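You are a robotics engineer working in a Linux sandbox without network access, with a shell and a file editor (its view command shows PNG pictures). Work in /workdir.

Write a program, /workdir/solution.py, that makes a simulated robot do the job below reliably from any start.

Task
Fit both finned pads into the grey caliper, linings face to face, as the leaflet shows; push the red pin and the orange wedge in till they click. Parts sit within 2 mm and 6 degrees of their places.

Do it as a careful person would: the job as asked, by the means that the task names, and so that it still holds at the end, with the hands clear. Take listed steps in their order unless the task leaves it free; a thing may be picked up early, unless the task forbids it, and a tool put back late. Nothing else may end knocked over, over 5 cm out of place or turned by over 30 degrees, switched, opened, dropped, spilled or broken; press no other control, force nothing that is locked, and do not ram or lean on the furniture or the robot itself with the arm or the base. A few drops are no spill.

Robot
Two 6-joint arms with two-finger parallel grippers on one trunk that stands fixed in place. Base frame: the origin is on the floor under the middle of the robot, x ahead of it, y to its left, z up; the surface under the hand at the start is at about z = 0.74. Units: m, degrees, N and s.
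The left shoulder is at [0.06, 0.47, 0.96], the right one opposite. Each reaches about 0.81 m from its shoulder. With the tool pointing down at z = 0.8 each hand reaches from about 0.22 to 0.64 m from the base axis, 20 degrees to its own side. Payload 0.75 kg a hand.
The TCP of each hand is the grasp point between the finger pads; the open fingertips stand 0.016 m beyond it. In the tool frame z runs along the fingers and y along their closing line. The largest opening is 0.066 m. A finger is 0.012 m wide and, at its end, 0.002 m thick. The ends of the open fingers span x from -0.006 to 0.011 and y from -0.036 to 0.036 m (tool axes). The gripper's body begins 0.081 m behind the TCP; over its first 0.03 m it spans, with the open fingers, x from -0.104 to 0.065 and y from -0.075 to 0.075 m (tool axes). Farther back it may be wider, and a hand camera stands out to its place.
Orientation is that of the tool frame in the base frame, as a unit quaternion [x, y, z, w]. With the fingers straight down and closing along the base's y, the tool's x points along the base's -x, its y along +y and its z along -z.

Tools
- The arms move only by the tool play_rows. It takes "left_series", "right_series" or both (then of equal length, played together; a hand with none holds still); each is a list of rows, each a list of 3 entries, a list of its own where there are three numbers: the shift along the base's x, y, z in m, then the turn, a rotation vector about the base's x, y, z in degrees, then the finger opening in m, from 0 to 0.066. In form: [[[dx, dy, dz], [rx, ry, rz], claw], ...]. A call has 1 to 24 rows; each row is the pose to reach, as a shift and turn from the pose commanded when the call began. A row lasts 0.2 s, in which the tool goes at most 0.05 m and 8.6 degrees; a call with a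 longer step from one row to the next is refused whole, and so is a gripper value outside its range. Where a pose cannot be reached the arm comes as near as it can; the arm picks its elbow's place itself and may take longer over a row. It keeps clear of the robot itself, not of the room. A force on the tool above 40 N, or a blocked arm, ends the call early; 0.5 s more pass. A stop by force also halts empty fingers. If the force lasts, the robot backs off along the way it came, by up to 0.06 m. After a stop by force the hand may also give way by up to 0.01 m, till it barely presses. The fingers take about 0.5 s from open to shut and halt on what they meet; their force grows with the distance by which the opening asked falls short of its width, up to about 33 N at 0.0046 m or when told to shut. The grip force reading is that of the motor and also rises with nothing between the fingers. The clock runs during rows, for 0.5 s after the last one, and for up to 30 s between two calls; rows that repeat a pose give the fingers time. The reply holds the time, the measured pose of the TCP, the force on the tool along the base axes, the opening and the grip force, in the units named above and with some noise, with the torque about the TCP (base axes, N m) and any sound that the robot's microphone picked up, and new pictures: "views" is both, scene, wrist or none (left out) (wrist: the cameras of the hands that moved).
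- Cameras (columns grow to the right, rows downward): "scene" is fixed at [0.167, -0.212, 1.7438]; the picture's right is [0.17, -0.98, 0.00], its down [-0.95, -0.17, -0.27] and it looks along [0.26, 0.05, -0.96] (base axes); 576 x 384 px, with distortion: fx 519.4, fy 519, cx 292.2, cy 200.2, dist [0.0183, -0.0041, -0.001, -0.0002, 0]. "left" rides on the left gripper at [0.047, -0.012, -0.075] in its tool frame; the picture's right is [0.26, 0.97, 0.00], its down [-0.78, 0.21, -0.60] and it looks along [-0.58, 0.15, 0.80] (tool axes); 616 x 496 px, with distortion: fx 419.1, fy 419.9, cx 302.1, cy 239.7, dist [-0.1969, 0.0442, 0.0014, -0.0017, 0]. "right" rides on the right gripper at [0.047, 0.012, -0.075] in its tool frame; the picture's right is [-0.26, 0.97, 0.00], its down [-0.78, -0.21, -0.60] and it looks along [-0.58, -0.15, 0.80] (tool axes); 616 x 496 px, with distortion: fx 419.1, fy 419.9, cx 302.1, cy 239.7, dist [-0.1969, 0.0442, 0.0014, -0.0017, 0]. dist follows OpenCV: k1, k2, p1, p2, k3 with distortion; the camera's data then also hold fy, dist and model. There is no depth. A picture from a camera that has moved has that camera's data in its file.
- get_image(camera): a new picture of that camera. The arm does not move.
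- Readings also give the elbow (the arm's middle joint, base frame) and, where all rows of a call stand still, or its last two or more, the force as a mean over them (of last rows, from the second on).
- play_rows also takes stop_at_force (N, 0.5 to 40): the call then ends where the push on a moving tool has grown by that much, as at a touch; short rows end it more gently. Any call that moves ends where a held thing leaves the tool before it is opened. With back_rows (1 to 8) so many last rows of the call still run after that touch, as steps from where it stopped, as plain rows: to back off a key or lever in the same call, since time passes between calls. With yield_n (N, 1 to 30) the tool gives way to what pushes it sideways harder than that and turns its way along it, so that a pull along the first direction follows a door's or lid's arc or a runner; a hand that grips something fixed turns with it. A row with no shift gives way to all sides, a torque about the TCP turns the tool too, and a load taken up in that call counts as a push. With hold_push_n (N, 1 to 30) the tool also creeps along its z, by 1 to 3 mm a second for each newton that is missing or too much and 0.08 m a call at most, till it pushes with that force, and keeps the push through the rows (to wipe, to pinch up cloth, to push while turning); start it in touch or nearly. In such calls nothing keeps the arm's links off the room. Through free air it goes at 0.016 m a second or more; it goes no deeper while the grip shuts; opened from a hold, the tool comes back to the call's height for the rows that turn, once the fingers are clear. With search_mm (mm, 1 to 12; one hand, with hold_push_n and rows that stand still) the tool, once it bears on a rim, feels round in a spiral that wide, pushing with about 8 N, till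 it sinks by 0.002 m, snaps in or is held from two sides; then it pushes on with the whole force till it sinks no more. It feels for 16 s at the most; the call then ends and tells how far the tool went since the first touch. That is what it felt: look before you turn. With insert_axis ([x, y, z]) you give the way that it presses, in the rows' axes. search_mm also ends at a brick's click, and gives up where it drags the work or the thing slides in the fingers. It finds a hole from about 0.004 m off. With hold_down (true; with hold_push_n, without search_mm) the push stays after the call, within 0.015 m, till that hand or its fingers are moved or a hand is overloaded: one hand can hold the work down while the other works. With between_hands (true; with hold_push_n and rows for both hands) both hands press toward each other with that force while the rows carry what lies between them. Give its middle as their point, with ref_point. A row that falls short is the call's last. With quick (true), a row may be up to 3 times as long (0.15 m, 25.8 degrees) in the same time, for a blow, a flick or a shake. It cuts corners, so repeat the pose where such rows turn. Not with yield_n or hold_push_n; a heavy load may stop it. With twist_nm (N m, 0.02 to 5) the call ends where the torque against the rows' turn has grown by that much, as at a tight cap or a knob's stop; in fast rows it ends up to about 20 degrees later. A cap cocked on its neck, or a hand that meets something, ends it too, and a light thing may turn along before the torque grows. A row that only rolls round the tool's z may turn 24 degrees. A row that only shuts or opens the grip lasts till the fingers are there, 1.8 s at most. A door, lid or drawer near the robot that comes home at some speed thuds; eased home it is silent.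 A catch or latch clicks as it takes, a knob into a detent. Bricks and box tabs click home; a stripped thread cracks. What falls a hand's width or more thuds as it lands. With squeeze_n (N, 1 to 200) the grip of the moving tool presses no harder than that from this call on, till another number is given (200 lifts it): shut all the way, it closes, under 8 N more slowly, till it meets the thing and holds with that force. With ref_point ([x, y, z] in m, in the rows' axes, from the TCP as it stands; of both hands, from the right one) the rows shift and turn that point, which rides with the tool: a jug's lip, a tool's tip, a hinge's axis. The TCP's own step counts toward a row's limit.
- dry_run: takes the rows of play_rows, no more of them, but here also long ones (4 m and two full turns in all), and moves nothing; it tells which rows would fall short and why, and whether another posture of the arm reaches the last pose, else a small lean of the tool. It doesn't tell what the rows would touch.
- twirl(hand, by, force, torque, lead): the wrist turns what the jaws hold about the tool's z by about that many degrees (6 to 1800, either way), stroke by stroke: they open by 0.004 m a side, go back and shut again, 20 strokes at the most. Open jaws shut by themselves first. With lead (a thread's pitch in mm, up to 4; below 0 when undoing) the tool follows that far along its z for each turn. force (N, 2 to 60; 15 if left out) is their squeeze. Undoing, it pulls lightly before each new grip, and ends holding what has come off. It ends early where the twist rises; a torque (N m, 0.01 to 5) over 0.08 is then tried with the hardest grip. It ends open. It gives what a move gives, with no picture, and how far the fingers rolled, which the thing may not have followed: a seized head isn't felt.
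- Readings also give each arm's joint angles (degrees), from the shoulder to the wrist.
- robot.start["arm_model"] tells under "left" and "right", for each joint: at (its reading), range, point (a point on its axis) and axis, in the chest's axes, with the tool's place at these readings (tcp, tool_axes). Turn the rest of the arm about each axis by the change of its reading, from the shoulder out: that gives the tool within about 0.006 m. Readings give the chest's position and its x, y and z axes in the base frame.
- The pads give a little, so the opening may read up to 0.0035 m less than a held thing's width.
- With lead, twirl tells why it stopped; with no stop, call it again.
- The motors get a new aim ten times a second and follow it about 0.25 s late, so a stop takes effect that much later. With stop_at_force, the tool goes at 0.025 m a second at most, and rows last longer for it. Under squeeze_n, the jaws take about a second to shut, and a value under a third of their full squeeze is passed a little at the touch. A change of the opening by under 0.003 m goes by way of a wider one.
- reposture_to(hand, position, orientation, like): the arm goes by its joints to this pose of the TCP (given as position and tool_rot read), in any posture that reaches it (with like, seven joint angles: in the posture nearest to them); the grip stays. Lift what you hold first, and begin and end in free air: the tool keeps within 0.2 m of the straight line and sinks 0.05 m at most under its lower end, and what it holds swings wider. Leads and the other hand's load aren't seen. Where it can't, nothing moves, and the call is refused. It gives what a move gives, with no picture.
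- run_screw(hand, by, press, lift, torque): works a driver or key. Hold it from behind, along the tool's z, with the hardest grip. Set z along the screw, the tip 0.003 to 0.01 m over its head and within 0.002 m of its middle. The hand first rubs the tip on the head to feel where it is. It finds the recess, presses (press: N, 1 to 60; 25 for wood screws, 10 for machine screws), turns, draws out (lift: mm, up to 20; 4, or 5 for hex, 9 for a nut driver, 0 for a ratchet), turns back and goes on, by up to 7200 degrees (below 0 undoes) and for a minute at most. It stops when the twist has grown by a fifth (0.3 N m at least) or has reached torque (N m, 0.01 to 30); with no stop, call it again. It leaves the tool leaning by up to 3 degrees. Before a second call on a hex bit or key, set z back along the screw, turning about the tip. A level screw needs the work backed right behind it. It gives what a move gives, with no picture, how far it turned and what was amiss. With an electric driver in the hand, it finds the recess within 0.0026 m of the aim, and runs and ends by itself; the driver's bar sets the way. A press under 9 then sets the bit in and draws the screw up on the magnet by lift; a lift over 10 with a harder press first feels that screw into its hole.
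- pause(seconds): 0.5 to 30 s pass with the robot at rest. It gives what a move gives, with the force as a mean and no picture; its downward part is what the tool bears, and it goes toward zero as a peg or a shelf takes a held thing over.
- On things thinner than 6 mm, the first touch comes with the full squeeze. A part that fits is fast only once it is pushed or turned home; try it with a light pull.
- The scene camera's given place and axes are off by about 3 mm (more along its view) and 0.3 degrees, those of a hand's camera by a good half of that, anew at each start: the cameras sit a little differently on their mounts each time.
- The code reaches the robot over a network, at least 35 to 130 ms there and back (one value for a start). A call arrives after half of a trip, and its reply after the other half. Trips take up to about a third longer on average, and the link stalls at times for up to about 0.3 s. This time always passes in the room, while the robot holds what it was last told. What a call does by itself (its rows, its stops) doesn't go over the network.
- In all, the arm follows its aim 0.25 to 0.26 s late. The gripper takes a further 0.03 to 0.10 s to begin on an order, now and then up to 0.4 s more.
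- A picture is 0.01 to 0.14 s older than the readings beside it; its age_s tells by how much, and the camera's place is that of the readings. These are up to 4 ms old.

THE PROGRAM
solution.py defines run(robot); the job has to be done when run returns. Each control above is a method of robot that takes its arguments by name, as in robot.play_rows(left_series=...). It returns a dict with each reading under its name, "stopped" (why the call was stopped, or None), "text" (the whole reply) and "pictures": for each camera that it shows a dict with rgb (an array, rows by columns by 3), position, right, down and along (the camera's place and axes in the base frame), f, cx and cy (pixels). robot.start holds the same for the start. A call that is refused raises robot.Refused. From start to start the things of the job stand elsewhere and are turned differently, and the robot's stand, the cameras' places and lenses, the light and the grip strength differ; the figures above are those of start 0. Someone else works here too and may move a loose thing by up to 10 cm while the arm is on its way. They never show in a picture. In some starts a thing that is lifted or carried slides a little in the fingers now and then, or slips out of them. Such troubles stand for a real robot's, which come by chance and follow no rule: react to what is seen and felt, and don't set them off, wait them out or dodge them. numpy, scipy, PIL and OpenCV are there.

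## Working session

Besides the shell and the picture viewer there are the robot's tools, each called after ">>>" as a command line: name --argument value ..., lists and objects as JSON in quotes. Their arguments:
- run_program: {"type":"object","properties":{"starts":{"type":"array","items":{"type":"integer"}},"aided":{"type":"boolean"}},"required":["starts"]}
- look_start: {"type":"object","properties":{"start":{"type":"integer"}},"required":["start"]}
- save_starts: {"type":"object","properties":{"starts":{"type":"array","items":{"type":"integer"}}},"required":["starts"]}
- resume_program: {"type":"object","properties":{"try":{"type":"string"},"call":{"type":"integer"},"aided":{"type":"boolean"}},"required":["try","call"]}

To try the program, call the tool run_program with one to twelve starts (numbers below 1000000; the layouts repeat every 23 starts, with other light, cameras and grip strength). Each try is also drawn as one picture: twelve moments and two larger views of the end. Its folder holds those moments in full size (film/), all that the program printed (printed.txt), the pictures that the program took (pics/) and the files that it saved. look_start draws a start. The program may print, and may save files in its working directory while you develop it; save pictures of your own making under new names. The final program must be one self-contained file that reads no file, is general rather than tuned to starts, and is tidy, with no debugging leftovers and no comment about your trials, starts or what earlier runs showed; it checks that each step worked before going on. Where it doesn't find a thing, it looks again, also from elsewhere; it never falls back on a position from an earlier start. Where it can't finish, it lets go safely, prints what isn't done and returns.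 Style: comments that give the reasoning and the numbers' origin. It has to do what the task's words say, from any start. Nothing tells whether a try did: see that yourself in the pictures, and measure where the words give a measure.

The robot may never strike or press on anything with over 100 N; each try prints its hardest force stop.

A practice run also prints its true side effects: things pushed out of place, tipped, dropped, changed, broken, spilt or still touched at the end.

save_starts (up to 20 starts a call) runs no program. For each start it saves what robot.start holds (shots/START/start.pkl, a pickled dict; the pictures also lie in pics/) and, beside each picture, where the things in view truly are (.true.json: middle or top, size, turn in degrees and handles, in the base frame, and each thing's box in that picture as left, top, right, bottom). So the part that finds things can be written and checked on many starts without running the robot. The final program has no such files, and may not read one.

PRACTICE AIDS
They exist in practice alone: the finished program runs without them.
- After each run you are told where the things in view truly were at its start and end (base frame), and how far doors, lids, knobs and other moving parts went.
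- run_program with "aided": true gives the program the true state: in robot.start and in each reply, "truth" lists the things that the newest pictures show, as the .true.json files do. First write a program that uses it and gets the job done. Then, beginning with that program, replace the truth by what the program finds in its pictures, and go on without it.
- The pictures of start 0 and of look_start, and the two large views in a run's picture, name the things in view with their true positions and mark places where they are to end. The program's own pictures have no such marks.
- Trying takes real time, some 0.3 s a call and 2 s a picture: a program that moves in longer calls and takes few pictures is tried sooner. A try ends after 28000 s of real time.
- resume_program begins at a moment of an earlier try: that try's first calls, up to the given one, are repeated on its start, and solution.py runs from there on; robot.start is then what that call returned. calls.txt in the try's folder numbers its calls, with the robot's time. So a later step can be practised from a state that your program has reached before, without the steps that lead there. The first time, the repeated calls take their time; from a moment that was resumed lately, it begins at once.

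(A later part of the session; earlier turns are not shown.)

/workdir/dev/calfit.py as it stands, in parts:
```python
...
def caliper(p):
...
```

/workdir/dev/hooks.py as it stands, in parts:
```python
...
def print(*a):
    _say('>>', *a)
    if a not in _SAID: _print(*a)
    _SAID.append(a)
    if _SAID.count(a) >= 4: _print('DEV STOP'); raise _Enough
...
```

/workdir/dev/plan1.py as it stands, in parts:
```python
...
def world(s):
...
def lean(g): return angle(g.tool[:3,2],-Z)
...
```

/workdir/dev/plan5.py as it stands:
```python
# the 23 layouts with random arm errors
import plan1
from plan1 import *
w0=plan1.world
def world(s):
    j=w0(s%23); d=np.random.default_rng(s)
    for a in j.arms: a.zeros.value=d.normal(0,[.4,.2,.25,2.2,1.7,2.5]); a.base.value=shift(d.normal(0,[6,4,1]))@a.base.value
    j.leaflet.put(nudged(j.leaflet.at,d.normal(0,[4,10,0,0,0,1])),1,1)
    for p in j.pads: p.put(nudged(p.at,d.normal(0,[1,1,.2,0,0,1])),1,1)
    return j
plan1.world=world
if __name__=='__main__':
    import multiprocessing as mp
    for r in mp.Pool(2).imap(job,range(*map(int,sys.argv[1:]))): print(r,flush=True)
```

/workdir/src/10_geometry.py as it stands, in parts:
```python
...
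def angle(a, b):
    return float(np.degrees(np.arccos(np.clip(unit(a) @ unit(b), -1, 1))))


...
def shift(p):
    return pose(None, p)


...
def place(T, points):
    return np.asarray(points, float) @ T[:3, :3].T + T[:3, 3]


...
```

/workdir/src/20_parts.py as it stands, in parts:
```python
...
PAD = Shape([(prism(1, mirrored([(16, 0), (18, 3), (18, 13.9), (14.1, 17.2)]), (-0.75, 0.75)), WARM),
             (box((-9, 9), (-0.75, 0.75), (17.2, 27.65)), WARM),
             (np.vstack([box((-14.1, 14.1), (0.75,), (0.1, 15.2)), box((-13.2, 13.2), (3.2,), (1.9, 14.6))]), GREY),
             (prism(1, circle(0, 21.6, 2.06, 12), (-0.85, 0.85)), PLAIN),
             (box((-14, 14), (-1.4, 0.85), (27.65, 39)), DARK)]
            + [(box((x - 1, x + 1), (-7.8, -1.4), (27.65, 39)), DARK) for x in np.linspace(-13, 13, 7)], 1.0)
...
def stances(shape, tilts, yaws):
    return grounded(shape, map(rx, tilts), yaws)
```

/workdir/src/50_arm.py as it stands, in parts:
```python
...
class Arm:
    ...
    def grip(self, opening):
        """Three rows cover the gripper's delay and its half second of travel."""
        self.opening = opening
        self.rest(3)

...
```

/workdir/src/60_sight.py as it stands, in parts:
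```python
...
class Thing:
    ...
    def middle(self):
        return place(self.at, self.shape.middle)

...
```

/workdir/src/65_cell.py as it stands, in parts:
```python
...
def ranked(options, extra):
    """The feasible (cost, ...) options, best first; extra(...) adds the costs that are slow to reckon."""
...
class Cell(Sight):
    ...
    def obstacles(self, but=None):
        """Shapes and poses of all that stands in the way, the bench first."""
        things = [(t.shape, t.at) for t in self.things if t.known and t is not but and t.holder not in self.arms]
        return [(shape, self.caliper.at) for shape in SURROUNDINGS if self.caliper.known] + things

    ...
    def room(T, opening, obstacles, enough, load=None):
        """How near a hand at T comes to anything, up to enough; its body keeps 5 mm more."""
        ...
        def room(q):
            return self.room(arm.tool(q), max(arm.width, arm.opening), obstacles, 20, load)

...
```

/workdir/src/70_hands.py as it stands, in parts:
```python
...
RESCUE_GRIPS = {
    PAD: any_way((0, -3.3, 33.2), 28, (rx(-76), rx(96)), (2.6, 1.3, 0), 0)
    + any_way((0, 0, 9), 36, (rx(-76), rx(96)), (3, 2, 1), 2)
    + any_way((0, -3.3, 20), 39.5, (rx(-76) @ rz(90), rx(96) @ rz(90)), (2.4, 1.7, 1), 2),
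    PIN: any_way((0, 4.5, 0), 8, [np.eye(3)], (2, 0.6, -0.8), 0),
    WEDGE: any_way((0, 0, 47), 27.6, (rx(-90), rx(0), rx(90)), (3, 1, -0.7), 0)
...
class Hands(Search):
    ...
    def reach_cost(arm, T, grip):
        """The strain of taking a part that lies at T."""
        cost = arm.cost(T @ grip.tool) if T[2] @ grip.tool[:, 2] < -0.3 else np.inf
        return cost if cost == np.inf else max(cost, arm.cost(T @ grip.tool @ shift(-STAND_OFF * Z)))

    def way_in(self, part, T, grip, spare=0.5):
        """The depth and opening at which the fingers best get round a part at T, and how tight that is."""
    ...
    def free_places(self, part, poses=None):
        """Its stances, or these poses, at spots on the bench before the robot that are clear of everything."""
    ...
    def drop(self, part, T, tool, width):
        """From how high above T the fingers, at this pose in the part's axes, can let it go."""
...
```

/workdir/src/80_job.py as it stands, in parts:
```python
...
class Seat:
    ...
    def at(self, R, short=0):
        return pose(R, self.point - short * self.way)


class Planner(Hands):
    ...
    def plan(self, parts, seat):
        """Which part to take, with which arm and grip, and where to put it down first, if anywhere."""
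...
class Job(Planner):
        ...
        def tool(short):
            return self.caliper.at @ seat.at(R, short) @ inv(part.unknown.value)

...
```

```bash
cd /workdir && cat src/70_hands*; cat dev/l22.py; cat dev/l22b.py
```

```text
# ---------------------------------------------------------------- taking and laying down

STAND_OFF = 40  # from so far back along the fingers the camera has a part in full view


def leaning(lean):
    """Tool axes that close along x and lean from straight down towards y, the camera uppermost."""
    return rx(-lean) @ rz(-90 if lean > 0 else 90) @ rx(180)


class Grip:
    """The tool's axes in a part's, round a point of the part that the tips pass by one of the depths.

    A skew about the tool's x helps to get at a part, but the fingers may then square it up."""

    def __init__(self, point, width, axes, skew, depths, cost):
        self.point, self.width, self.depths, self.cost = np.array(point, float), width, depths, cost
        self.square, self.tool = (pose(axes @ rx(a), point) @ shift(depths[0] * Z - TIPS) for a in (0, skew))

    def at(self, depth):
        return self.tool @ shift((depth - self.depths[0]) * Z)


# A pad is fitted by the ends of its fins and the wedge by the edges of its tab: both then hang in
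# the camera's sight between the fingers. The pin is held by its head. The cheapest leans are those
# at which the wrist is at ease over the caliper.
FITTING_GRIPS = {
    PAD: [Grip((0, -3.3, 33.2), 28, leaning(side * lean), skew, (2.6, 1.3, 0),
               ((lean - 60) / 30) ** 2 + abs(skew) / 4)
          for side in (1, -1) for lean in range(20, 101, 8) for skew in (0, 6, -6, 11, -11)],
    PIN: [Grip((0, 4, 0), 8, ry(roll) @ leaning(-lean) @ rz(180), 0, (1.5, 0.3, -0.8),
               ((lean - 38) / 15) ** 2 + (roll / 25) ** 2)
          for lean in range(10, 53, 7) for roll in (0, 15, -15, 30, -30)],
    WEDGE: [Grip((0, 0, 47), 27.6, leaning(side * lean), skew, (3, 1, -0.7),
                 ((lean - 45) / 20) ** 2 + abs(skew) / 5)
            for side in (1, -1) for lean in range(10, 91, 8) for skew in (0, 6, -6, 11, -11, 16, -16)],
}

# Grips that only serve to get a part out of a tight spot: at any lean, with the camera on either
# side, from end to end too, and a pad also by the ends of its plate.
LEANS = [(lean, skew, flip) for lean in range(-60, 61, 10) for skew in (0, 8, -8, 15, -15) for flip in (0, 180)]


def any_way(point, width, uprights, depths, cost):
    """Grips from all round each of the part's turns that stand for upright."""
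    return [Grip(point, width, upright @ leaning(lean) @ rz(flip), skew, depths,
                 cost + (lean / 40) ** 2 + (skew * width / 250) ** 2 + abs(skew) / 15)
            for upright in uprights for lean, skew, flip in LEANS]


RESCUE_GRIPS = {
    PAD: any_way((0, -3.3, 33.2), 28, (rx(-76), rx(96)), (2.6, 1.3, 0), 0)
    + any_way((0, 0, 9), 36, (rx(-76), rx(96)), (3, 2, 1), 2)
    + any_way((0, -3.3, 20), 39.5, (rx(-76) @ rz(90), rx(96) @ rz(90)), (2.4, 1.7, 1), 2),
    PIN: any_way((0, 4.5, 0), 8, [np.eye(3)], (2, 0.6, -0.8), 0),
    WEDGE: any_way((0, 0, 47), 27.6, (rx(-90), rx(0), rx(90)), (3, 1, -0.7), 0)
    + any_way((0, 0, 27.2), 54.4, (rx(-90) @ rz(90), rx(90) @ rz(90)), (0.7, -0.2, -1.1, -2), 2),
}

# The tilts at which a part may be let go over the bench, and at which it then lies. Stood on its
# edge, a pad topples from about 12 degrees on: so it can be turned over for the other arm. The
# wedge is left to topple from halfway where the hand's body would meet the bench before it lay flat.
WAYS_DOWN = {PAD: ((76, 76), (-96, -96), (-22, -96), (22, 76)),
             PIN: ((-3, -3),),
             WEDGE: ((88.5, 88.5), (-88.5, -88.5), (50, 88.5), (-50, -88.5))}


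class Hands(Search):
    """Takes the small parts and lays them down."""

    @staticmethod
    def reach_cost(arm, T, grip):
        """The strain of taking a part that lies at T."""
        cost = arm.cost(T @ grip.tool) if T[2] @ grip.tool[:, 2] < -0.3 else np.inf
        return cost if cost == np.inf else max(cost, arm.cost(T @ grip.tool @ shift(-STAND_OFF * Z)))

    def way_in(self, part, T, grip, spare=0.5):
        """The depth and opening at which the fingers best get round a part at T, and how tight that is."""
        bench, *rest = self.obstacles(part)

        def tightness(depth, opening):
            tool, room = T @ grip.at(depth), 5
            low = self.room(tool, opening, [bench], 0.5)
            # A skew lifts one finger; both must catch the part even if they land twice as high as settling allows.
            fingers = hand_bodies(shift((1.5 + spare) * Z) @ tool, grip.width - 3)[:2]
            if low < spare or any(apart(*finger, part.shape, T, 1) > 0 for finger in fingers):
                return np.inf
            for back, width in ((0, opening), (0, grip.width), (8, opening), (22, opening), (STAND_OFF, opening)):
                room = self.room(tool @ shift(-back * Z), width, rest, room)
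                if room < spare:
                    return np.inf
            return 3 / max(room, 0.5) - 0.6 + 10 * (0.5 - min(room, low))

        return cheapest([((grip.depths[0] - depth) / 2.5 + (5.5 - play) / 2, depth, grip.width + 2 * play)
                         for depth in grip.depths for play in (5.5, 2.5)], tightness)

    def take(self, part, arm, grip):
        """Close in on a part, looking twice on the way, and grip it."""
        arm.opening = max(grip.width + 11, 45)
        self.travel(arm, arm.nearest(part.at @ grip.tool @ shift(-STAND_OFF * Z)))
        part.loosen((1, 1, 0.2), 1)
        for back in (12, 0):
            part.known = bool(self.watch(arm, part))
            if not part.known:
                raise Trouble(f"the {part.name} is no longer where it was")
            if back and any(board.lost for board in self.boards):
                raise Trouble("a board is no longer where it was")
            way, _ = self.way_in(part, part.at, grip, spare=0)
            if not way:
                raise Trouble(f"there is no room for the fingers at the {part.name}")
            depth, arm.opening = way
            arm.settle(part.at @ grip.at(depth - back), 1 + back / 8)
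        arm.grip(0)
        # The fingers centre it and square it up, but it may turn about their closing line.
        part.put(part.at, 0.8, (6 if part is self.pin else 3, 2, 2), arm, grip.point)
        part.grip = grip
        self.check_hold(arm)

    def check_hold(self, arm):
        """The fingers' pads give by up to 3.5 mm; any narrower, and they hold nothing."""
        part = self.load(arm)
        if part and not part.grip.width - 4.5 < arm.width < part.grip.width + 4:
            part.holder, part.known = None, False
            raise Trouble(f"the {arm.name} hand does not hold the {part.name}")

    def openness(self, part, spots):
        """How far spots on the bench are from all but this part, and how handy they are for both arms."""
        _, *rest = self.obstacles(part)
        points = np.c_[spots[:, :2], np.full(len(spots), BENCH + 3)]
        free = np.min([shape.distance(place(inv(at), points)) for shape, at in rest], axis=0)
        free[spots[:, 0] < self.caliper.at[0, 3] - 210] = 0  # within 45 mm of the bench's edge
        return free, 5 * np.minimum(free, 50) - np.hypot(spots[:, 0] - 300, 1.5 * spots[:, 1])

    def free_places(self, part, poses=None):
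        """Its stances, or these poses, at spots on the bench before the robot that are clear of everything."""
        spots = box(np.arange(self.caliper.at[0, 3] - 205, 500, 20), range(-240, 241, 20), [BENCH])
        (free, handy), chosen = self.openness(part, spots), []
        for k in np.argsort(-handy):
            if free[k] > 0.5 * part.shape.size + 10 and all(norm(spots[k] - other) > 35 for other in chosen):
                chosen.append(spots[k])
        poses = poses or part.stances[::len(part.stances) // 30]
        return [shift(spot) @ T for spot in chosen[:12] for T in poses]

    def drop(self, part, T, tool, width):
        """From how high above T the fingers, at this pose in the part's axes, can let it go."""
        obstacles = self.obstacles(part)
        for height in (0.5, 2, 3.5, 5):
            at = shift(height * Z) @ T @ tool
            if self.room(at, width + 8, obstacles[:1], 1) > 0.5:
                free = all(self.room(at @ shift(-back * Z), width + 8, obstacles[1:], 4) > 3 for back in (0, 30))
                return height if free else np.inf
        return np.inf

    def lay_down(self, arm, wish=None):
        """Lay what the hand holds on the bench, as near to the wished pose as its hold allows."""
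        part = self.load(arm)
        self.watch(arm, part)
        tool, lying = inv(part.unknown.value), self.free_places(part) + ([] if wish is None else [wish])
        wish = part.at if wish is None else wish
        # Where the hand can't turn it flat, it is stood on the bench as it hangs.
        for places in (lying, self.free_places(part, grounded(part.shape, [part.at[:3, :3]], range(0, 360, 30)))):
            best, _ = cheapest([(arm.cost(T @ tool) + norm(gap(T, wish)) / 10, T) for T in places],
                               lambda T: self.drop(part, T, tool, arm.width))
            if best:
                break
        else:
            raise Trouble(f"there is nowhere to lay the {part.name} down")
        goal = shift(self.drop(part, best[0], tool, arm.width) * Z) @ best[0] @ tool
        self.travel(arm, arm.nearest(shift(25 * Z) @ goal))
        self.check_hold(arm)
        arm.settle(shift(6 * Z) @ goal, 2)
        arm.glide(goal, 2, force=0 * Z)
        part.put(best[0], 2, 4)
        self.let_go(arm)

    def slides(self, part):
        """Steps by which a part can slide into the open: the cost, the step, and where the tips begin."""
        _, *rest = self.obstacles(part)
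        steps = np.array([length * rz(way) @ X for length in (25, 60, 100) for way in range(0, 360, 15)])
        rim = (place(part.at, part.shape.probes) - part.middle) * [1, 1, 0]

        def room(step):
            return min(apart(part.shape, shift(step) @ part.at, *other, 3) for other in rest)

        least = room(0 * X) - 1
        for step, free, handy in zip(steps, *self.openness(part, part.middle + steps)):
            if free > 0 and all(room(t * step) > least for t in np.linspace(0.1, 1, 10)):
                way, aside = unit(step), np.cross(Z, unit(step))
                # Pushed off its middle it mostly turns, which may also be enough.
                for share in (0, 0.7, -0.7):
                    off = share * np.abs(rim @ aside).max()
                    met = rim[np.abs(rim @ aside - off) < 7]
                    yield 0.5 + 6 * abs(share) - handy / 40, step, ((met @ way).min(initial=20) - 7) * way + off * aside
                # The tips also catch in the groove between a pad's lining and its fins.
                if part in self.pads and abs(part.at[:3, 2] @ way) > 0.7:
                    yield -handy / 40, step, 0 * way

    def plan_slide(self, parts):
        """The part to slide, the arm, the tool's pose at the beginning and its step."""
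        options = []
        turns = [rz(yaw) @ leaning(lean) @ rz(roll)
                 for yaw in range(0, 360, 8) for lean in (15, 32, 45, 62) for roll in range(0, 360, 45)]
        for part in parts:
            slides = list(self.slides(part))
            for arm, R in itertools.product(self.arms, turns):
                T = pose(R, part.middle + 3 * Z) @ shift(-TIPS)
                cost = arm.cost(T) + angle(R[:, 2], -Z) / 30
                if cost < np.inf and self.room(T, 0, [self.bench], 1) > 0:
                    options += [(cost + more, part, arm, shift(start) @ T, step + 7 * unit(step))
                                for more, step, start in slides]

        def hindrance(part, arm, T, step):
            tools, rest = [shift(t * step) @ T for t in np.linspace(0, 1, 8)], self.obstacles(part)[1:]
            cost = arm.cost(tools[0]) + arm.cost(tools[-1])
            return cost if cost < np.inf and all(self.room(at, 0, rest, 3) > 2 for at in tools) else np.inf

        return cheapest(options, hindrance)[0]

    def slide(self, parts):
        """Sweep a part that no grip gets round over the bench, with the shut fingertips."""
        plan = self.plan_slide([part for part in parts if part.middle[2] < BENCH + 22])
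        if not plan:
            raise Trouble(f"no hand can take the {parts[0].name} as it lies")
        part, arm, T, step = plan
        arm.opening = 0
        self.travel(arm, arm.nearest(shift(25 * Z) @ T))
        for _ in range(4):
            T = shift(-self.room(T, 0, self.obstacles(), 5) * Z) @ T
        arm.settle(shift(4 * Z) @ T, 1.5)
        arm.glide(T, 2, -3 * Z)
        arm.failed.append(arm.q)  # should it take another sweep, that one is to differ
        part.put(shift(0.75 * step) @ part.at, 10, 15)  # it lags behind the tips
        arm.glide(shift(step) @ T, 4, -3 * Z)
        self.let_go(arm)

    @staticmethod
    def let_go(arm):
        """Open by 4 mm a side and draw the fingers back along themselves."""
        arm.grip(min(arm.width + 9, WIDE))
        arm.follow(arm.line(arm.at @ shift(-30 * Z), 5, arm.nearest), force=0 * Z)
from plan5 import *
def one(s):
    j=world(s); seat=j.seats[0]; p=j.plan(j.pads,seat)[0]; p.put(j.caliper.at@seat.at(seat.turns[0]),1,1,j.caliper)
    th=[x for x in j.pads if x is not p][0]; seat=j.seats[1]; o=['%d zeros %s'%(s,j.arms[1].zeros.value.round(1))]
    pr=j.plan_relay
    def pr2(part,tilts,*a):
        r=pr(part,tilts,*a); o.append('%s:%.1f'%(tilts[0],r[1])); return r
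    j.plan_relay=pr2
    for _ in range(4):
        d=min((g.cost+j.best_turn(a,seat,g.square)[0]+j.reach_cost(a,th.at,g)+(j.way_in(th,th.at,g)[1] if j.reach_cost(a,th.at,g)<np.inf else 0),lean(g)) for a in j.arms[1:] for g in FITTING_GRIPS[PAD])
        o.append('\n   direct %.1f (lean %.0f)'%d)
        _,arm,g,T=j.plan([th],seat); o.append('-> %s%.0f/%.0f'%(arm.name[0],g.width,lean(g)))
        if T is None: break
        tl=round(90-heading(T[2,1:])); fl=dict(WAYS_DOWN[th.shape])[tl] if abs(tl) in (22,50) else None; T=T if fl is None else shift([*place(T,th.shape.middle)[:2],740])@stances(th.shape,[fl],[heading(T[:,0])])[0]; th.put(T,1,1)
        o.append('put %s yaw %.0f tilt %d'%(th.middle[:2].round(),heading(T[:,0]),tl))
    return ' '.join(o)
import multiprocessing as mp
for r in mp.Pool(2).imap(one,range(22,22+23*int(sys.argv[1]),23)): print(r,flush=True)
from plan5 import *
for s in (22,160,321,68):
    j=world(s); th=j.pads[0]; j.pads[1].put(j.caliper.at@j.seats[0].at(rz(0)),1,1,j.caliper)
    L=j.free_places(th,stances(PAD,[76],[0])); print(s,'right zeros',j.arms[0].zeros.value.round(1),j.arms[0].base.value[:3,3].round(), 'spots',[tuple(place(T,PAD.middle)[:2].round().astype(int).tolist()) for T in L] if s==22 else '')
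    th.put(L[0],1,1); T0=j.caliper.at@shift(5*Z)@stances(PAD,[-22],[0])[0]
    G=[g for g in RESCUE_GRIPS[PAD] if j.room(T0@g.square,g.width+8,[j.bench],2)>1 and th.at[2]@g.tool[:,2]<-.3 and j.way_in(th,th.at,g)[1]<np.inf]
    for g in G:
        print('  w%.0f lean %.0f skew %.0f cam %.1f'%(g.width,lean(g),90-angle(g.tool[:3,2],X),g.tool[2,0]),'way %.1f'%j.way_in(th,th.at,g)[1],*['%s %.1f %s'%(a.name[0],j.reach_cost(a,th.at,g),a.angles(th.at@g.tool).round()) for a in j.arms])
    if s in (22,160):
      for T in L[:6]:
        print('   ',place(T,PAD.middle)[:2].round(),' '.join('%3.0f'%min(j.reach_cost(j.arms[0],shift([*place(T,PAD.middle)[:2],740])@stances(PAD,[76],[y])[0],g) for g in G) for y in range(-100,101,20)))
```

```bash
cd /workdir && cat dev/plan5.py; cat dev/lib.py | head -60; grep -n "def cheapest" -A22 src/10_geometry.py; grep -n "def ranked" -A22 src/10_geometry.py; grep -n "def stances" -B12 -A10 src/20_parts.py src/10_geometry.py src/65_cell.py | head -80
```

```text
# the 23 layouts with random arm errors
import plan1
from plan1 import *
w0=plan1.world
def world(s):
    j=w0(s%23); d=np.random.default_rng(s)
    for a in j.arms: a.zeros.value=d.normal(0,[.4,.2,.25,2.2,1.7,2.5]); a.base.value=shift(d.normal(0,[6,4,1]))@a.base.value
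    j.leaflet.put(nudged(j.leaflet.at,d.normal(0,[4,10,0,0,0,1])),1,1)
    for p in j.pads: p.put(nudged(p.at,d.normal(0,[1,1,.2,0,0,1])),1,1)
    return j
plan1.world=world
if __name__=='__main__':
    import multiprocessing as mp
    for r in mp.Pool(2).imap(job,range(*map(int,sys.argv[1:]))): print(r,flush=True)
import os; os.environ['OMP_NUM_THREADS']=os.environ['OPENBLAS_NUM_THREADS']='1'
import sys,pickle,glob,time,json; sys.path.insert(0,'.')
for f in sorted(glob.glob('src/*.py')): exec(compile(open(f).read(),f,'exec'))
from plot import grid,panel
View.rgb = property(lambda s: s.smooth)
exec(open('dev/draw.py').read())
np.set_printoptions(precision=2,suppress=True,linewidth=190)
STARTS=[1,2,3,4,5,6,9,10,11,12,16,18]
def log(s,r='010'): return pickle.load(open(f'runs/{r}_start{s}/log.pkl','rb'))
_s=open('dev/ref2.py').read(); exec(_s[_s.index('def refine2'):_s.index('STARTS=')])
SHAPES=[CALIPER,LEAFLET,PIN_BOARD,PAD_BOARD,PAD,PAD,PIN,WEDGE]
@functools.lru_cache(4)
def runlog(r,s): return pickle.load(open(f'runs/{r:03d}_start{s}/log.pkl','rb'))
def view_of(r,s,e):
    p=dict(runlog(r,s)['log'][e['n']][2]['pictures'][e['arm']]); p['rgb']=cv2.imdecode(p['rgb'],1)
    v=View(p); v.at=e['cam']; v.block(finger_solids(e['width']),e['tool'],4); v.n=e['n']
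    return v,[(SHAPES[i],T) for i,T in enumerate(e['all']) if T is not None and i!=e['thing']]
def out(ims,cols=6):
    os.system('rm -f v/*.png'); grid(ims,cols,'v/a.png')
def job_of(r,s,pre):
    class R: start=runlog(r,s)['log'][0][2]
    j=Job(R); hs=[None,j.caliper,*j.arms]; j.belief.doubt=pre['doubt'].copy()
    for u,v in zip(j.belief.unknowns,pre['values']): u.value=v
    for t,(k,h,g) in zip(j.things,pre['things']):
        t.known,t.holder=k,hs[h]
        if g: t.grip=Grip.__new__(Grip); vars(t.grip).update(g)
    for a,d in zip(j.arms,pre['arms']): vars(a).update(d)
    return j
def see_of(r,s,i):
    e=runlog(r,s)['sees'][i]; j=job_of(r,s,e['pre']); v,_=view_of(r,s,e); v.arm=j.arms[e['arm']=='left']; v.q=e['q']; v.width=e['width']
    v.screens=list(zip((FINGER,FINGER,HAND),e['screens'])); return j,v,j.things[e['thing']]
src/20_parts.py-88-# Rail, camera, body, motor and wrist, in the tool's axes.
src/20_parts.py-89-HAND = Shape([(box((-31, 31), (-75, 75), (-111, -70)), PLAIN), (box((31, 65), (-25, 25), (-111, -66)), PLAIN),
src/20_parts.py-90-              (box((-32, 32), (-32, 32), (-160, -111)), PLAIN), (box((-104, -31), (-27, 27), (-145, -88)), PLAIN),
src/20_parts.py-91-              (box((-45, 45), (-45, 45), (-240, -160)), PLAIN)], 10)
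src/20_parts.py-92-
src/20_parts.py-93-
src/20_parts.py-94-def grounded(shape, turns, yaws):
src/20_parts.py-95-    """Poses in which a shape, so turned and then yawed, touches level ground with its middle over the origin."""
src/20_parts.py-96-    turns = [rz(yaw) @ R for R in turns for yaw in yaws]
src/20_parts.py-97-    return [pose(R, [*-(R @ shape.middle)[:2], -(shape.corners @ R[2]).min()]) for R in turns]
src/20_parts.py-98-
src/20_parts.py-99-
src/20_parts.py:100:def stances(shape, tilts, yaws):
src/20_parts.py-101-    return grounded(shape, map(rx, tilts), yaws)
```

```bash
cd /workdir && cat src/65_cell.py; sed -n 1,140p src/50_arm.py
```

```text
# ---------------------------------------------------------------- getting about
# Choices are weighed by costs. Their yardstick is Arm.strain: a joint 10 degrees beyond its easy
# range costs 1. What can't be done costs infinitely much.


def ranked(options, extra):
    """The feasible (cost, ...) options, best first; extra(...) adds the costs that are slow to reckon."""
    heap = sorted((cost, k, False) for k, (cost, *_) in enumerate(options))
    while heap and heap[0][0] < np.inf:
        cost, k, complete = heapq.heappop(heap)
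        if complete:
            yield cost, *options[k][1:]
        else:
            heapq.heappush(heap, (cost + extra(*options[k][1:]), k, True))


def cheapest(options, extra):
    """The best option, empty if there is none, and its cost."""
    cost, *best = next(ranked(options, extra), [np.inf])
    return best, cost


class Cell(Sight):
    """Both arms among the things: takes pictures, and moves one arm at a time without touching."""

    def __init__(self, robot):
        super().__init__(Belief())
        self.sounds = []  # a catch snaps or clicks as it takes, and pops as it lets go
        self.arms = right, left = [Arm(robot, name, self.belief, self.sounds) for name in ("right", "left")]
        right.other, left.other = left, right
        self.errand = None  # the arm that was last sent somewhere, and its posture there

    @contextlib.contextmanager
    def trying(self):
        """Report a trouble and go on; the next try then prefers another posture."""
        self.errand = None
        try:
            yield
        except Trouble as trouble:
            print(f"Trouble: {trouble}.")
            if self.errand:
                self.errand[0].failed.append(self.errand[1])

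    def obstacles(self, but=None):
        """Shapes and poses of all that stands in the way, the bench first."""
        things = [(t.shape, t.at) for t in self.things if t.known and t is not but and t.holder not in self.arms]
        return [(shape, self.caliper.at) for shape in SURROUNDINGS if self.caliper.known] + things

    def load(self, arm):
        return next((part for part in self.parts if part.holder is arm), None)

    @staticmethod
    def room(T, opening, obstacles, enough, load=None):
        """How near a hand at T comes to anything, up to enough; its body keeps 5 mm more."""
        for shape, at in hand_bodies(T, opening) + ([(load.shape, T @ load.unknown.value)] if load else []):
            spare = 5 * (shape is HAND)
            for other, there in obstacles:
                enough = apart(shape, at, other, there, enough + spare) - spare
                if enough < 0:
                    return enough
        return enough

    def travel(self, arm, goal):
        """Go to a posture, directly or round what is in the way. An idle other arm parks first."""
        other = arm.other
        if goal is not arm.parked and not self.load(other) and np.abs(other.q - other.parked).max() > 8:
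            self.travel(other, other.parked)
        self.errand = arm, goal
        route = self.route(arm, goal)
        if not route:
            raise Trouble(f"there is no free way for the {arm.name} arm")
        arm.follow([np.array(b) for a, b in zip(route, route[1:]) if a != b] or [goal])

    def route(self, arm, goal):
        """Postures from the present one to the goal: out of the one place, across, and into the other."""
        obstacles, load = self.obstacles() + arm.other.bodies, self.load(arm)

        def room(q):
            return self.room(arm.tool(q), max(arm.width, arm.opening), obstacles, 20, load)

        def height(q):
            return place(arm.tool(q), [TIPS, *HAND.corners])[:, 2].min() - BENCH

        def shortfall(q):
            """The arm cuts corners and sags by some mm, and loose things, up to 67 mm tall, may have
            been moved: only near its ends should a way be tight or low."""
            gone = arm.tool(q)[:3, 3] - ends
            far, aside, free = np.linalg.norm(gone, axis=1), np.linalg.norm(gone[:, :2], axis=1), room(q)
            refused = far.min() > 25 and not (allowed(q) and hands_clear(arm.tool(q), arm.other.at))
            if refused or free < min(6, *(tightest + far / 20)):
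                return np.inf
            return max(min(20, *(tightest + far / 5)) - free, (min(75, *(lowest + aside / 2)) - height(q)) / 4, 0)

        @functools.cache
        def risk(a, b):
            way, worst = between(np.array(a), np.array(b), 15, 8), 0
            for q in way[::3] + way[1::3] + way[2::3]:
                if worst < np.inf:
                    worst = max(worst, shortfall(q))
            return worst

        def risks(*route):
            legs = list(zip(route, route[1:]))
            outer = risk(*legs[0]) + risk(*legs[-1])
            return outer if outer == np.inf else 20 * (outer + sum(risk(*leg) for leg in legs[1:-1]))

        def exits(q):
            T = arm.tool(q)
            steps = [up * Z for up in (40, 90, 150)]
            steps += [70 * way + up * Z for way in (-T[:3, 2], -X, Y, -Y) for up in (20, 90)]
            return [tuple(q)] + [tuple(arm.nearest(shift(step) @ T)) for step in steps]

        ends = np.array([arm.tool(q)[:3, 3] for q in (arm.q, goal)])
        tightest, lowest = np.transpose([(min(room(q), 10) - 1, height(q) - 10) for q in (arm.q, goal)])
        routes = [(tuple(arm.q), out, *via, back, tuple(goal))
                  for out, via, back in itertools.product(exits(arm.q), ([], [tuple(arm.parked)]), exits(goal))]
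        return cheapest([(sum(map(norm, np.diff(route, axis=0))), *route) for route in routes], risks)[0]

    def look(self, arm, q):
        arm.opening = WIDE
        self.travel(arm, q)
        return arm.take_up(arm.picture())

    def look_at(self, thing, distance, arms, earlier=(), side=None, busy=(), below=0):
        """A picture that shows much of a thing: from that side, or from above but unlike earlier ones.

        The other hand is about to work at the busy poses. The camera aims so far below the thing's middle."""
        point, spots, options = thing.middle - below * Z, place(thing.at, thing.shape.points[::10]), []
        faces = unit(1 / (thing.shape.high - thing.shape.low))  # how large it looks along its three axes
        tilts = [np.eye(3)] + [turn(tilt * rz(way) @ X) for tilt in (18, 36, 52, 66, 78) for way in range(0, 360, 20)]
        for arm, tilt, roll, back in itertools.product(arms, tilts, range(0, 360, 30), (0, 35, 75) if busy else (0,)):
            # The point is to lie 12 degrees above the picture's middle, clear of the fingers.
            camera = pose(tilt @ rz(roll) @ rx(180), point) @ pose(rx(-12), -(distance + back) * Z)
            q = arm.solve(camera @ inv(arm.mount))
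            if q is not None:
                edge_on = 6 * max(0.5 - np.abs(tilt[:, 2] @ thing.at[:3, :3]) @ faces, 0)
                aside = angle(tilt[:, 2], Z) / 40 + edge_on if side is None else (angle(tilt[:, 2], side) / 20) ** 2
                alike = sum(max(0, 45 - angle(tilt[:, 2], view.at[:3, 3] - point)) / 15
                            + max(0, 90 - norm(q - view.q)) / 45 for view in earlier)
                options.append((arm.strain(q) / 2 + aside + norm(q - arm.q) / 200 + alike + back / 35, arm, q))

        def hindrance(arm, q):
            hand = arm.other.bodies if busy else []
            if not all(hands_clear(arm.tool(q), T) for T in busy):
                return np.inf
            if self.room(arm.tool(q), WIDE, self.obstacles() + hand, 25) < 25:
                return np.inf
            eye, screens = arm.camera(q)[:3, 3], [self.bench, *self.others(thing), *hand]
            hidden = [shape.hides(place(inv(at), spots), place(inv(at), eye)) for shape, at in screens]
            return 6 * np.any(hidden, 0).mean()

        best, _ = cheapest(options, hindrance)
        if not best:
            raise Trouble(f"no hand gets a view of the {thing.name}")
        return self.look(*best)

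    def see_fixtures(self, view, near):
        """Learn from the caliper and the boards near a point; a board that should show and doesn't is lost."""
        for fixture, reach in ((self.caliper, 170), (self.pin_board, 110), (self.pad_board, 110)):
            outline = Outline(view, fixture.shape, fixture.at, self.others(fixture))
            if fixture.known and norm(fixture.middle - near) < reach and outline.weight.sum() > 0.35 * outline.hidden:
                if fixture is self.caliper:
                    self.see(view, fixture)
                else:
                    fixture.loosen((0.5, 0.5, 0), (0, 0, 0.3))
                    fixture.lost = not self.see(view, fixture)

    def watch(self, arm, thing, view=None):
        """A picture from where the hand is; learns from what stands near, and then from the thing."""
        view = view or arm.take_up(arm.picture())
        self.see_fixtures(view, thing.middle)
        fit = self.see(view, thing)
        if not fit and thing.holder in self.arms:  # it may have slid or swung far in the fingers
            thing.loosen((3, 0.5, 3), (10, 3, 3), thing.grip.point)
            fit = self.see(view, thing, [thing.holder.at @ inv(thing.grip.tool)])
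        return fit
# ---------------------------------------------------------------- the arms
# Links and joint ranges are those of robot.start["arm_model"].

UPPER_ARM, FOREARM, WRIST = np.array([60.0, 0, 300]), 300.0, 199.7
# A few degrees inside the ranges, and clear of the straight elbow (11.3) and straight wrist (0).
JOINTS_LOW = np.array([-100, -60, 27, -130, 12, -171])
JOINTS_HIGH = np.array([100, 66, 160, 130, 122, 171])
STIFFNESS = np.array([140, 265, 227, 78, 37, 10])  # N m a radian: torque readings over the joints' lag
WIDE = 66.0
# The robot cuts a move short where these balls round a hand meet its own body, whose front edge
# lies at this x and z from a shoulder; both are mapped with dry_run.
BALLS = np.array([(3, 23, -2), (3, -23, -2), (0, 30, -47), (0, -30, -47), (0, 54, -86), (0, -54, -86),
                  (-87, 0, -114), (2, 0, -154), (54, 0, -80)])
RADII = np.array([27, 27, 42, 42, 33, 33, 33, 45, 15]) + 8  # the map is good to 8 mm
BEAM = np.array([110, -131])


class Trouble(Exception):
    """A step did not go as planned."""


class Stopped(Trouble):
    """The robot ended a move early."""


def links(q):
    """The joints' axes, points on them and the tool's pose, all from the shoulder."""
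    upper = rz(q[0]) @ ry(q[1])
    fore = upper @ ry(q[2])
    rolled = fore @ rz(q[3])
    hand = rolled @ ry(q[4]) @ rz(q[5])
    elbow = upper @ UPPER_ARM
    wrist = elbow + FOREARM * fore[:, 2]
    axes = np.array([Z, upper[:, 1], upper[:, 1], fore[:, 2], rolled[:, 1], hand[:, 2]])
    return axes, np.array([0 * Z, 0 * Z, elbow, wrist, wrist, wrist]), pose(hand, wrist + WRIST * hand[:, 2])


def forward(q):
    return links(q)[2]


def jacobian(q):
    axes, points, tool = links(q)
    return np.c_[np.radians(np.cross(axes, tool[:3, 3] - points)), axes].T


def backward(T):
    """Joint angles for a tool pose, elbow up; out of reach, the arm points at it."""
    wrist, upper = T[:3, 3] - WRIST * T[:3, 2], norm(UPPER_ARM)
    bend = np.arccos(np.clip((wrist @ wrist - upper ** 2 - FOREARM ** 2) / (2 * upper * FOREARM), -1, 1))
    lean = np.arctan2(norm(wrist[:2]), wrist[2]) - np.arctan2(FOREARM * np.sin(bend), upper + FOREARM * np.cos(bend))
    crank = np.arctan2(UPPER_ARM[0], UPPER_ARM[2])
    M = (rz(heading(wrist)) @ ry(np.degrees(lean + bend))).T @ T[:3, :3]
    return np.r_[heading(wrist), np.degrees([lean - crank, bend + crank, np.arctan2(M[1, 2], M[0, 2]),
                                             np.arccos(np.clip(M[2, 2], -1, 1)), np.arctan2(M[2, 1], -M[2, 0])])]


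def dead_band(q):
    """Middle and half width of the range of command less angle in which each joint sticks.

    Fitted to resting readings; both grow with the lever on which the hand's weight acts."""
    axes, points, tool = links(q)
    lever = np.cross(place(tool, [0, 0, -100]) - points, axes)[:, 2] / 100
    return (np.array([0, 0.3, -0.38, 0, 0, 0]) - lever * [0, 0.354, 0, 0.57, 0.36, 0],
            np.array([0.12, 0.19, 0.36, 0.11, 0.16, 0.15]) + np.abs(lever) * [0, 0.185, 0, 0, 0, 0])


def yielding(q, force):
    """By how much the commands must lead the joints for the tool to push with this force."""
    return np.degrees(np.degrees(force @ jacobian(q)[:3]) / 1000 / STIFFNESS)


def allowed(q, grace=0.01):
    """Whether a posture lies within the joints' ranges and off the beam across the robot's front."""
    if np.abs(q - np.clip(q, JOINTS_LOW, JOINTS_HIGH)).max() > grace:
        return False
    beyond = np.maximum(place(forward(q), BALLS)[:, ::2] - BEAM, 0)
    return np.all(np.hypot(*beyond.T) > RADII - grace)


def hands_clear(A, B):
    """Whether the robot lets its two hands stand at these poses."""
    return np.all(np.linalg.norm(place(A, BALLS)[:, None] - place(B, BALLS), axis=2) > RADII[:, None] + RADII - 16)


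def between(q, goal, mm, degrees):
    """Postures from q (left out) to the goal, with the tool's steps no longer than this."""
    tools = [forward(q + (goal - q) * t) for t in np.linspace(0, 1, 7)]
    steps = np.array([gap(a, b) for a, b in zip(tools, tools[1:])]).reshape(-1, 2, 3)
    count = int(6 * (np.linalg.norm(steps, axis=2) / [mm, degrees]).max()) + 1
    return [q + (goal - q) * (k + 1) / count for k in range(count)]


def hand_bodies(T, opening):
    fingers = [(FINGER, T @ np.diag([1, side, 1, 1]) @ shift([0, opening / 2, 0])) for side in (1, -1)]
    return fingers + [(HAND, T)]


class Arm:
    """An arm whose true pose is reckoned from its readings and whose friction is allowed for."""

    def __init__(self, robot, name, belief, sounds):
        self.robot, self.name, self.belief, self.sounds = robot, name, belief, sounds
        self.side = 1 if name == "left" else -1
        self.shoulder = np.array([60.0, 470 * self.side, 960])
        # The tool lies off its reading as if each joint, the wrist's above all, had a false
        # zero and the shoulder stood a little elsewhere; the slack takes up the small rest.
        self.base = belief.add(shift(self.shoulder), spread((5, 4, 1.5), 0.2))
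        self.zeros = belief.add(np.zeros(6), spread((0.5, 0.25, 0.3), (2.5, 2, 2.5)))
        self.slack = belief.add(pose(), spread(0.25, 0.08))
        self.unknowns = [self.base, self.zeros, self.slack]
        # The camera in the tool's axes, as the robot's data give it.
        self.mount = pose(rz(90 - 14.87 * self.side) @ rx(-36.7) @ ry(-0.07 * self.side),
                          [47, -12.3 * self.side, -75.4])
        self.opening = WIDE
        self.lag = np.zeros((2, 6))  # what the dead band's lower and upper edge have proved to be off
        self.failed = []  # postures at which a step went wrong
        self.other = None
        self._read(robot.start)
        self.command = self.last_seen = self.q
        # High over its own side of the bench, out of the other arm's way.
        self.parked = self.nearest(pose(ry(180), [300, 340 * self.side, 1030]))

    def _read(self, reply):
        """Joints and opening from a reply. The third of its seven angles is fixed, and the arms are mirror images."""
        q = np.array(reply[self.name + "_joint angles"])[[0, 1, 3, 4, 5, 6]]
        q *= [-self.side, 1, 1, -self.side, 1, -self.side]
        read = pose(Rotation.from_quat(reply[self.name + "_tool_rot"]).as_matrix(),
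                    1000 * np.array(reply[self.name + "_position"]) - self.shoulder)
        # Angles and pose are both rounded; together they tell more than either.
        rows = np.vstack([jacobian(q), 1.5 * np.eye(6)])
        self.q = q + np.linalg.lstsq(rows, np.r_[gap(read, forward(q)), np.zeros(6)], rcond=None)[0]
        self.width = 1000 * reply[self.name + "_width"]

    def _note(self, reply):
        """Keep both arms' readings, and what was heard."""
        self._read(reply)
        self.other._read(reply)
        for heard in re.findall("heard:.*", reply["text"]):
            self.sounds += re.findall("click|snap|pop", heard)
```

```bash
cd /workdir && cat > dev/l22c.py <<'EOF'
from plan5 import *
def one(s):
    j=world(s); seat=j.seats[0]; p=j.plan(j.pads,seat)[0]; p.put(j.caliper.at@seat.at(seat.turns[0]),1,1,j.caliper)
    th=[x for x in j.pads if x is not p][0]; seat=j.seats[1]; o=[str(s)]
    L=j.free_places(th,stances(PAD,[76],[0])); th.put(L[0],1,1); o.append(str(th.middle.round()))
    tilts=(-22,-96); part=th
    def off_bench(tilt, height, tool, opening):
        T = j.caliper.at @ shift(height * Z) @ stances(part.shape, [tilt], [0])[0]
        return j.room(T @ tool, opening, [j.bench], 2) > 1
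    def rescue(arm, grip):
        fits = off_bench(tilts[0], 5, grip.square, grip.width + 8)
        return j.way_in(part, part.at, grip)[1] if fits else np.inf
    rescues = [(grip.cost + j.reach_cost(arm, part.at, grip), arm, grip) for grip in RESCUE_GRIPS[part.shape] for arm in j.arms]
    put=j.free_places(part, stances(part.shape, [tilts[0]], range(0, 360, 20)))
    for cost,arm,g in itertools.islice(ranked(rescues,rescue),14):
        rc=[j.reach_cost(arm,T,g) for T in put]; ks=np.argsort(rc)[:6]
        o.append('\n  %.1f %s w%.0f lean %.0f skew %.0f cam %.1f'%(cost,arm.name[0],g.width,lean(g),90-angle(g.tool[:3,2],X),g.tool[2,0])+' down %.2f'%(put[0][2]@g.tool[:,2])+' reach '+' '.join('%.1f/%.1f'%(rc[k],j.drop(part,put[k],g.square,g.width)) for k in ks))
    return ' '.join(o)
import multiprocessing as mp
for r in mp.Pool(2).imap(one,(22,137,160,68)): print(r,flush=True)
EOF
time python3 dev/l22c.py; cat dev/plan1.py
```

```text
22 [295.   0. 743.] 
  1.4 r w28 lean 46 skew 0 cam -0.7 down -0.37 reach 0.0/inf 0.0/inf 0.0/inf 0.0/inf 0.0/inf 0.0/inf 
  4.5 r w28 lean 47 skew -8 cam -0.7 down -0.37 reach 0.0/inf 0.0/inf 0.0/inf 0.0/inf 0.0/inf 0.0/inf
137 [295.   0. 743.] 
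  1.0 r w28 lean 46 skew 0 cam -0.7 down -0.37 reach 0.0/inf 0.0/inf 0.0/inf 0.0/inf 0.0/inf 0.0/inf 
  4.5 r w28 lean 47 skew -8 cam -0.7 down -0.37 reach 0.0/inf 0.0/inf 0.0/inf 0.0/inf 0.0/inf 0.0/inf
160 [295.   0. 743.] 
  1.1 r w28 lean 46 skew 0 cam -0.7 down -0.37 reach 0.0/inf 0.0/inf 0.0/inf 0.0/inf 0.0/inf 0.0/inf 
  4.5 r w28 lean 47 skew -8 cam -0.7 down -0.37 reach 0.0/inf 0.0/inf 0.0/inf 0.0/inf 0.0/inf 0.0/inf
68 [295.   0. 743.] 
  1.3 r w28 lean 46 skew 0 cam -0.7 down -0.37 reach 0.0/inf 0.0/inf 0.0/inf 0.0/inf 0.0/inf 0.0/inf 
  4.5 r w28 lean 47 skew -8 cam -0.7 down -0.37 reach 0.0/inf 0.0/inf 0.0/inf 0.0/inf 0.0/inf 0.0/inf
from lib import *
class R: start=log(1)[0]['d']
def truth(s):
    th={}
    for f in glob.glob(f'shots/{s}/pics/*.true.json'):
        for t in json.load(open(f))['things']: th[(t['name'],tuple(t['centre']))]=t
    return list(th.values())
def world(s):
    j=Job(R); T=truth(s); g=lambda n:[t for t in T if t['name']==n]; c=lambda t:1000*np.array(t['centre'])
    p=c(g('chain box')[0])+[125,310,0] if g('chain box') else c(g('bar end stopper')[0])+[100,-362,0] if g('bar end stopper') else c(g('pad board')[0])+[50,-135,0]
    j.caliper.put(shift([p[0],p[1],740]),1,1)
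    for th,n in((j.pad_board,'pad board'),(j.pin_board,'pin board')):
        t=g(n)[0]; th.put(pose(rz(t['yaw']+90),[*c(t)[:2],740]),1,1)
    t=(g('brake leaflet') or [dict(centre={11:[.715,.1,0],16:[.71,-.11,0]}.get(s,[.69,-.03,0]),yaw=-90)])[0]
    j.leaflet.put(pose(rz(t['yaw']+90),[*c(t)[:2],740])@shift([-96.5,0,0]),1,1)
    j.pin.put(j.pin_board.at@shift([-35,-21.3,26]),1,1); j.wedge.put(j.pin_board.at@shift([35,0,12]),1,1)
    for pad,t in zip(j.pads,g('finned pad')):
        M=pose(rz(t['yaw']+90)@rx(t['tilt']),c(t))@shift(-PAD.middle); M[2,3]+=max(0,740-place(M,PAD.corners)[:,2].min()); pad.put(M,1,1)
    return j
def lean(g): return angle(g.tool[:3,2],-Z)
def job(s):
    j=world(s); o='%2d %s '%(s,j.caliper.at[:2,3]); loose=list(j.pads); t0=time.time()
    for seat,things in zip(j.seats,(loose,loose,[j.pin],[j.wedge])):
        try:
            for _ in range(5):
                p=j.plan(things,seat)
                if not p:
                    p=j.plan_slide([t for t in things if t.middle[2]<762])
                    if not p: raise Trouble('nodrag')
                    p[0].put(shift(p[3])@p[0].at,1,1); o+='DRAG%s%s '%(p[1].name[0],p[3][:2].round()); continue
                th,arm,g,T=p; o+='%s%.0f/%.0f/%.0f(%.1f %.1f)'%(arm.name[0],g.width,lean(g),90-angle(g.tool[:3,2],X),j.reach_cost(arm,th.at,g),j.way_in(th,th.at,g)[1]); o+='' if T is not None else 's%.1f'%j.best_turn(arm,seat,g.square)[0]
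                if T is None: break
                tl=round(90-heading(T[2,1:])); fl=dict(WAYS_DOWN[th.shape])[tl] if abs(tl) in (22,50) else None; T=T if fl is None else shift([*place(T,th.shape.middle)[:2],740])@stances(th.shape,[fl],[heading(T[:,0])])[0]; th.put(T,1,1); o+='>FLIP>' if fl else '>'
        except Trouble as e: o+='FAIL '+str(e)[:20]; th=things[0]
        th.put(j.caliper.at@seat.at(seat.turns[0]),1,1,j.caliper); things.remove(th); o+=' | '
    return (o+'%.0fs'%(time.time()-t0)).replace('s0.0','').replace('(0.0 0.0)','').replace('/-0','').replace('/0','').replace('r8/38(0.0 1.1)','.')
if __name__=='__main__':
    import multiprocessing as mp
    for r in mp.Pool(2).imap(job,[int(a) for a in sys.argv[1:]] or range(23)): print(r,flush=True)
real	0m2.370s
user	0m3.156s
sys	0m0.221s
```

```bash
cd /workdir && cat >> dev/l22c.py <<'EOF'
EOF
cat > dev/l22d.py <<'EOF'
from plan5 import *
def one(s):
    j=world(s); seat=j.seats[0]; p=j.plan(j.pads,seat)[0]; p.put(j.caliper.at@seat.at(seat.turns[0]),1,1,j.caliper)
    th=[x for x in j.pads if x is not p][0]; seat=j.seats[1]; o=[str(s)+' cal %s padboard %s pinboard %s leaflet %s orig %s'%(j.caliper.at[:2,3].round(),j.pad_board.at[:2,3].round(),j.pin_board.at[:2,3].round(),j.leaflet.middle[:2].round(),th.middle.round())]
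    L=j.free_places(th,stances(PAD,[76],[0])); th.put(L[0],1,1); o.append(str(th.middle.round()))
    tilts=(-22,-96); part=th
    def off_bench(tilt, height, tool, opening):
        T = j.caliper.at @ shift(height * Z) @ stances(part.shape, [tilt], [0])[0]
        return j.room(T @ tool, opening, [j.bench], 2) > 1
    def rescue(arm, grip):
        fits = off_bench(tilts[0], 5, grip.square, grip.width + 8)
        return j.way_in(part, part.at, grip)[1] if fits else np.inf
    rescues = [(grip.cost + j.reach_cost(arm, part.at, grip), arm, grip) for grip in RESCUE_GRIPS[part.shape] for arm in j.arms]
    put=j.free_places(part, stances(part.shape, [tilts[0]], range(0, 360, 20)))
    for cost,arm,g in itertools.islice(ranked(rescues,rescue),1):
        for i in range(0,len(put),18):
            row=[]
            for T in put[i:i+18]:
                rc=j.reach_cost(arm,T,g)
                if rc==np.inf: row.append('   .    '); continue
                obs=j.obstacles(part); at=shift(5*Z)@T@g.square
                rb=j.room(at,g.width+8,obs[:1],9); rs=[min(j.room(at@shift(-b*Z),g.width+8,[ob],9) for b in (0,30)) for ob in obs[1:]]
                row.append('%2.0f|%1.0f|%s'%(min(rc,99),rb,'ok ' if min(rs)>3 else '#%d '%(1+np.argmin(rs))))
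            o.append('\n %12s '%place(put[i],PAD.middle)[:2].round()+''.join(row))
    return ' '.join(o)
import multiprocessing as mp
for r in mp.Pool(2).imap(one,(22,68)): print(r,flush=True)
EOF
python3 dev/l22d.py; grep -n "SURROUNDINGS" -B6 -A8 src/20_parts.py; grep -n "self.things" src/60_sight.py
```

```text
22 cal [500. 130.] padboard [450. 265.] pinboard [397. -31.] leaflet [718. 104.] orig [523. 193. 744.] [295.   0. 743.] 
  [295.   0.]    .       .       .       .       .       .       .       .       .       .     0|5|#2  0|5|#9    .       .       .       .       .       .     
  [295.  60.]    .       .       .       .       .       .       .       .       .       .     0|5|#8  0|5|#8    .       .       .       .       .       .     
  [335.  80.]    .       .       .       .       .       .       .       .       .     1|5|#5  0|5|#8    .       .       .       .       .       .       .     
  [295. -40.]    .       .       .       .       .       .       .       .       .     2|5|#2  0|5|#2  0|5|#2  0|5|#9    .       .       .       .       .     
  [375.  80.]    .       .       .       .       .       .       .       .       .     0|5|#9  0|5|#9    .       .       .       .       .       .       .     
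  [295. 100.]    .       .       .       .       .       .       .       .       .       .     0|5|#5    .       .       .       .       .       .       .     
  [335. 120.]    .       .       .       .       .       .       .       .       .     1|5|#5  0|5|#8    .       .       .       .       .       .       .     
  [295. -80.]    .       .       .       .       .       .       .       .       .     2|5|#2  0|5|#2  0|5|#2  0|5|#2    .       .       .       .       .     
  [375. 120.]    .       .       .       .       .       .       .       .       .     0|5|#8    .       .       .       .       .       .       .       .     
  [295. 140.]    .       .       .       .       .       .       .       .       .       .     0|5|#5    .       .       .       .       .       .       .     
  [415.  60.]    .       .       .       .       .       .     0|5|#5    .       .     0|5|#9  0|5|#9    .       .       .       .       .       .       .     
  [335. 160.]    .       .       .       .       .       .       .       .       .     1|5|#5    .       .       .       .       .       .       .       .    
68 cal [500. 130.] padboard [450. 265.] pinboard [397. -31.] leaflet [725. 116.] orig [521. 194. 743.] [295.   0. 743.] 
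  [295.   0.]    .       .       .       .       .       .       .       .       .       .     0|5|#2  0|5|#9    .       .       .       .       .       .     
  [295.  60.]    .       .       .       .       .       .       .       .       .       .     0|5|#8  0|5|#8    .       .       .       .       .       .     
  [335.  80.]    .       .       .       .       .       .       .       .       .     1|5|#5  0|5|#8    .       .       .       .       .       .       .     
  [295. -40.]    .       .       .       .       .       .       .       .       .     2|5|#2  0|5|#2  0|5|#2  0|5|#9    .       .       .       .       .     
  [375.  80.]    .       .       .       .       .       .       .       .       .     0|5|#9  0|5|#9    .       .       .       .       .       .       .     
  [295. 100.]    .       .       .       .       .       .       .       .       .       .     0|5|#5    .       .       .       .       .       .       .     
  [335. 120.]    .       .       .       .       .       .       .       .       .     1|5|#5  0|5|#8    .       .       .       .       .       .       .     
  [295. -80.]    .       .       .       .       .       .       .       .       .       .     0|5|#2  0|5|#2  0|5|#2    .       .       .       .       .     
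  [375. 120.]    .       .       .       .       .       .       .       .       .     0|5|#8    .       .       .       .       .       .       .       .     
  [295. 140.]    .       .       .       .       .       .       .       .       .       .     0|5|#5    .       .       .       .       .       .       .     
  [415.  60.]    .       .       .       .       .     0|5|ok  0|5|#5    .       .     0|5|#9  0|5|#9    .       .       .       .       .       .       .     
  [335. 160.]    .       .       .       .       .       .       .       .       .     0|5|#5    .       .       .       .       .       .       .       .    
72-
73-# The leaflet's card leans back; origin in the middle of its foot.
74-LEAFLET = Shape([(prism(1, [(0, 0), (186, 265), (193, 265), (193, 0)], (-210, 210)), BRIGHT)], 15)
75-
76-# In the caliper's axes, what only has to be kept clear of: the bench, the caliper's bleed nipple
77-# and hose fitting, and the room that the neighbouring jobs take up on both sides.
78:SURROUNDINGS = [Shape([(box((-260, 600), (-900, 900), (-40, 0)), PLAIN)], 200),
79-                Shape([(box((21, 45), (9, 27), (85, 112.5)), PLAIN)], 2.5),
80-                Shape([(box((-200, 400), (-900, -275), (0, 32)), PLAIN),
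81-                       (box((-200, 400), (-900, -430), (0, 80)), PLAIN),
82-                       (box((-5, 400), (-900, -300), (0, 80)), PLAIN),
83-                       (box((-160, 400), (315, 900), (0, 50)), PLAIN),
84-                       (box((40, 400), (310, 900), (0, 170)), PLAIN)], 100)]
85-
86-TIPS = np.array([3.25, 0, 16.4])  # the middle of the fingertips in the tool's axes
62:        self.things = [self.caliper, self.leaflet, *self.boards, *self.parts]
69:        return [(t.shape, t.at) for t in self.things if t.known and t is not thing]
```

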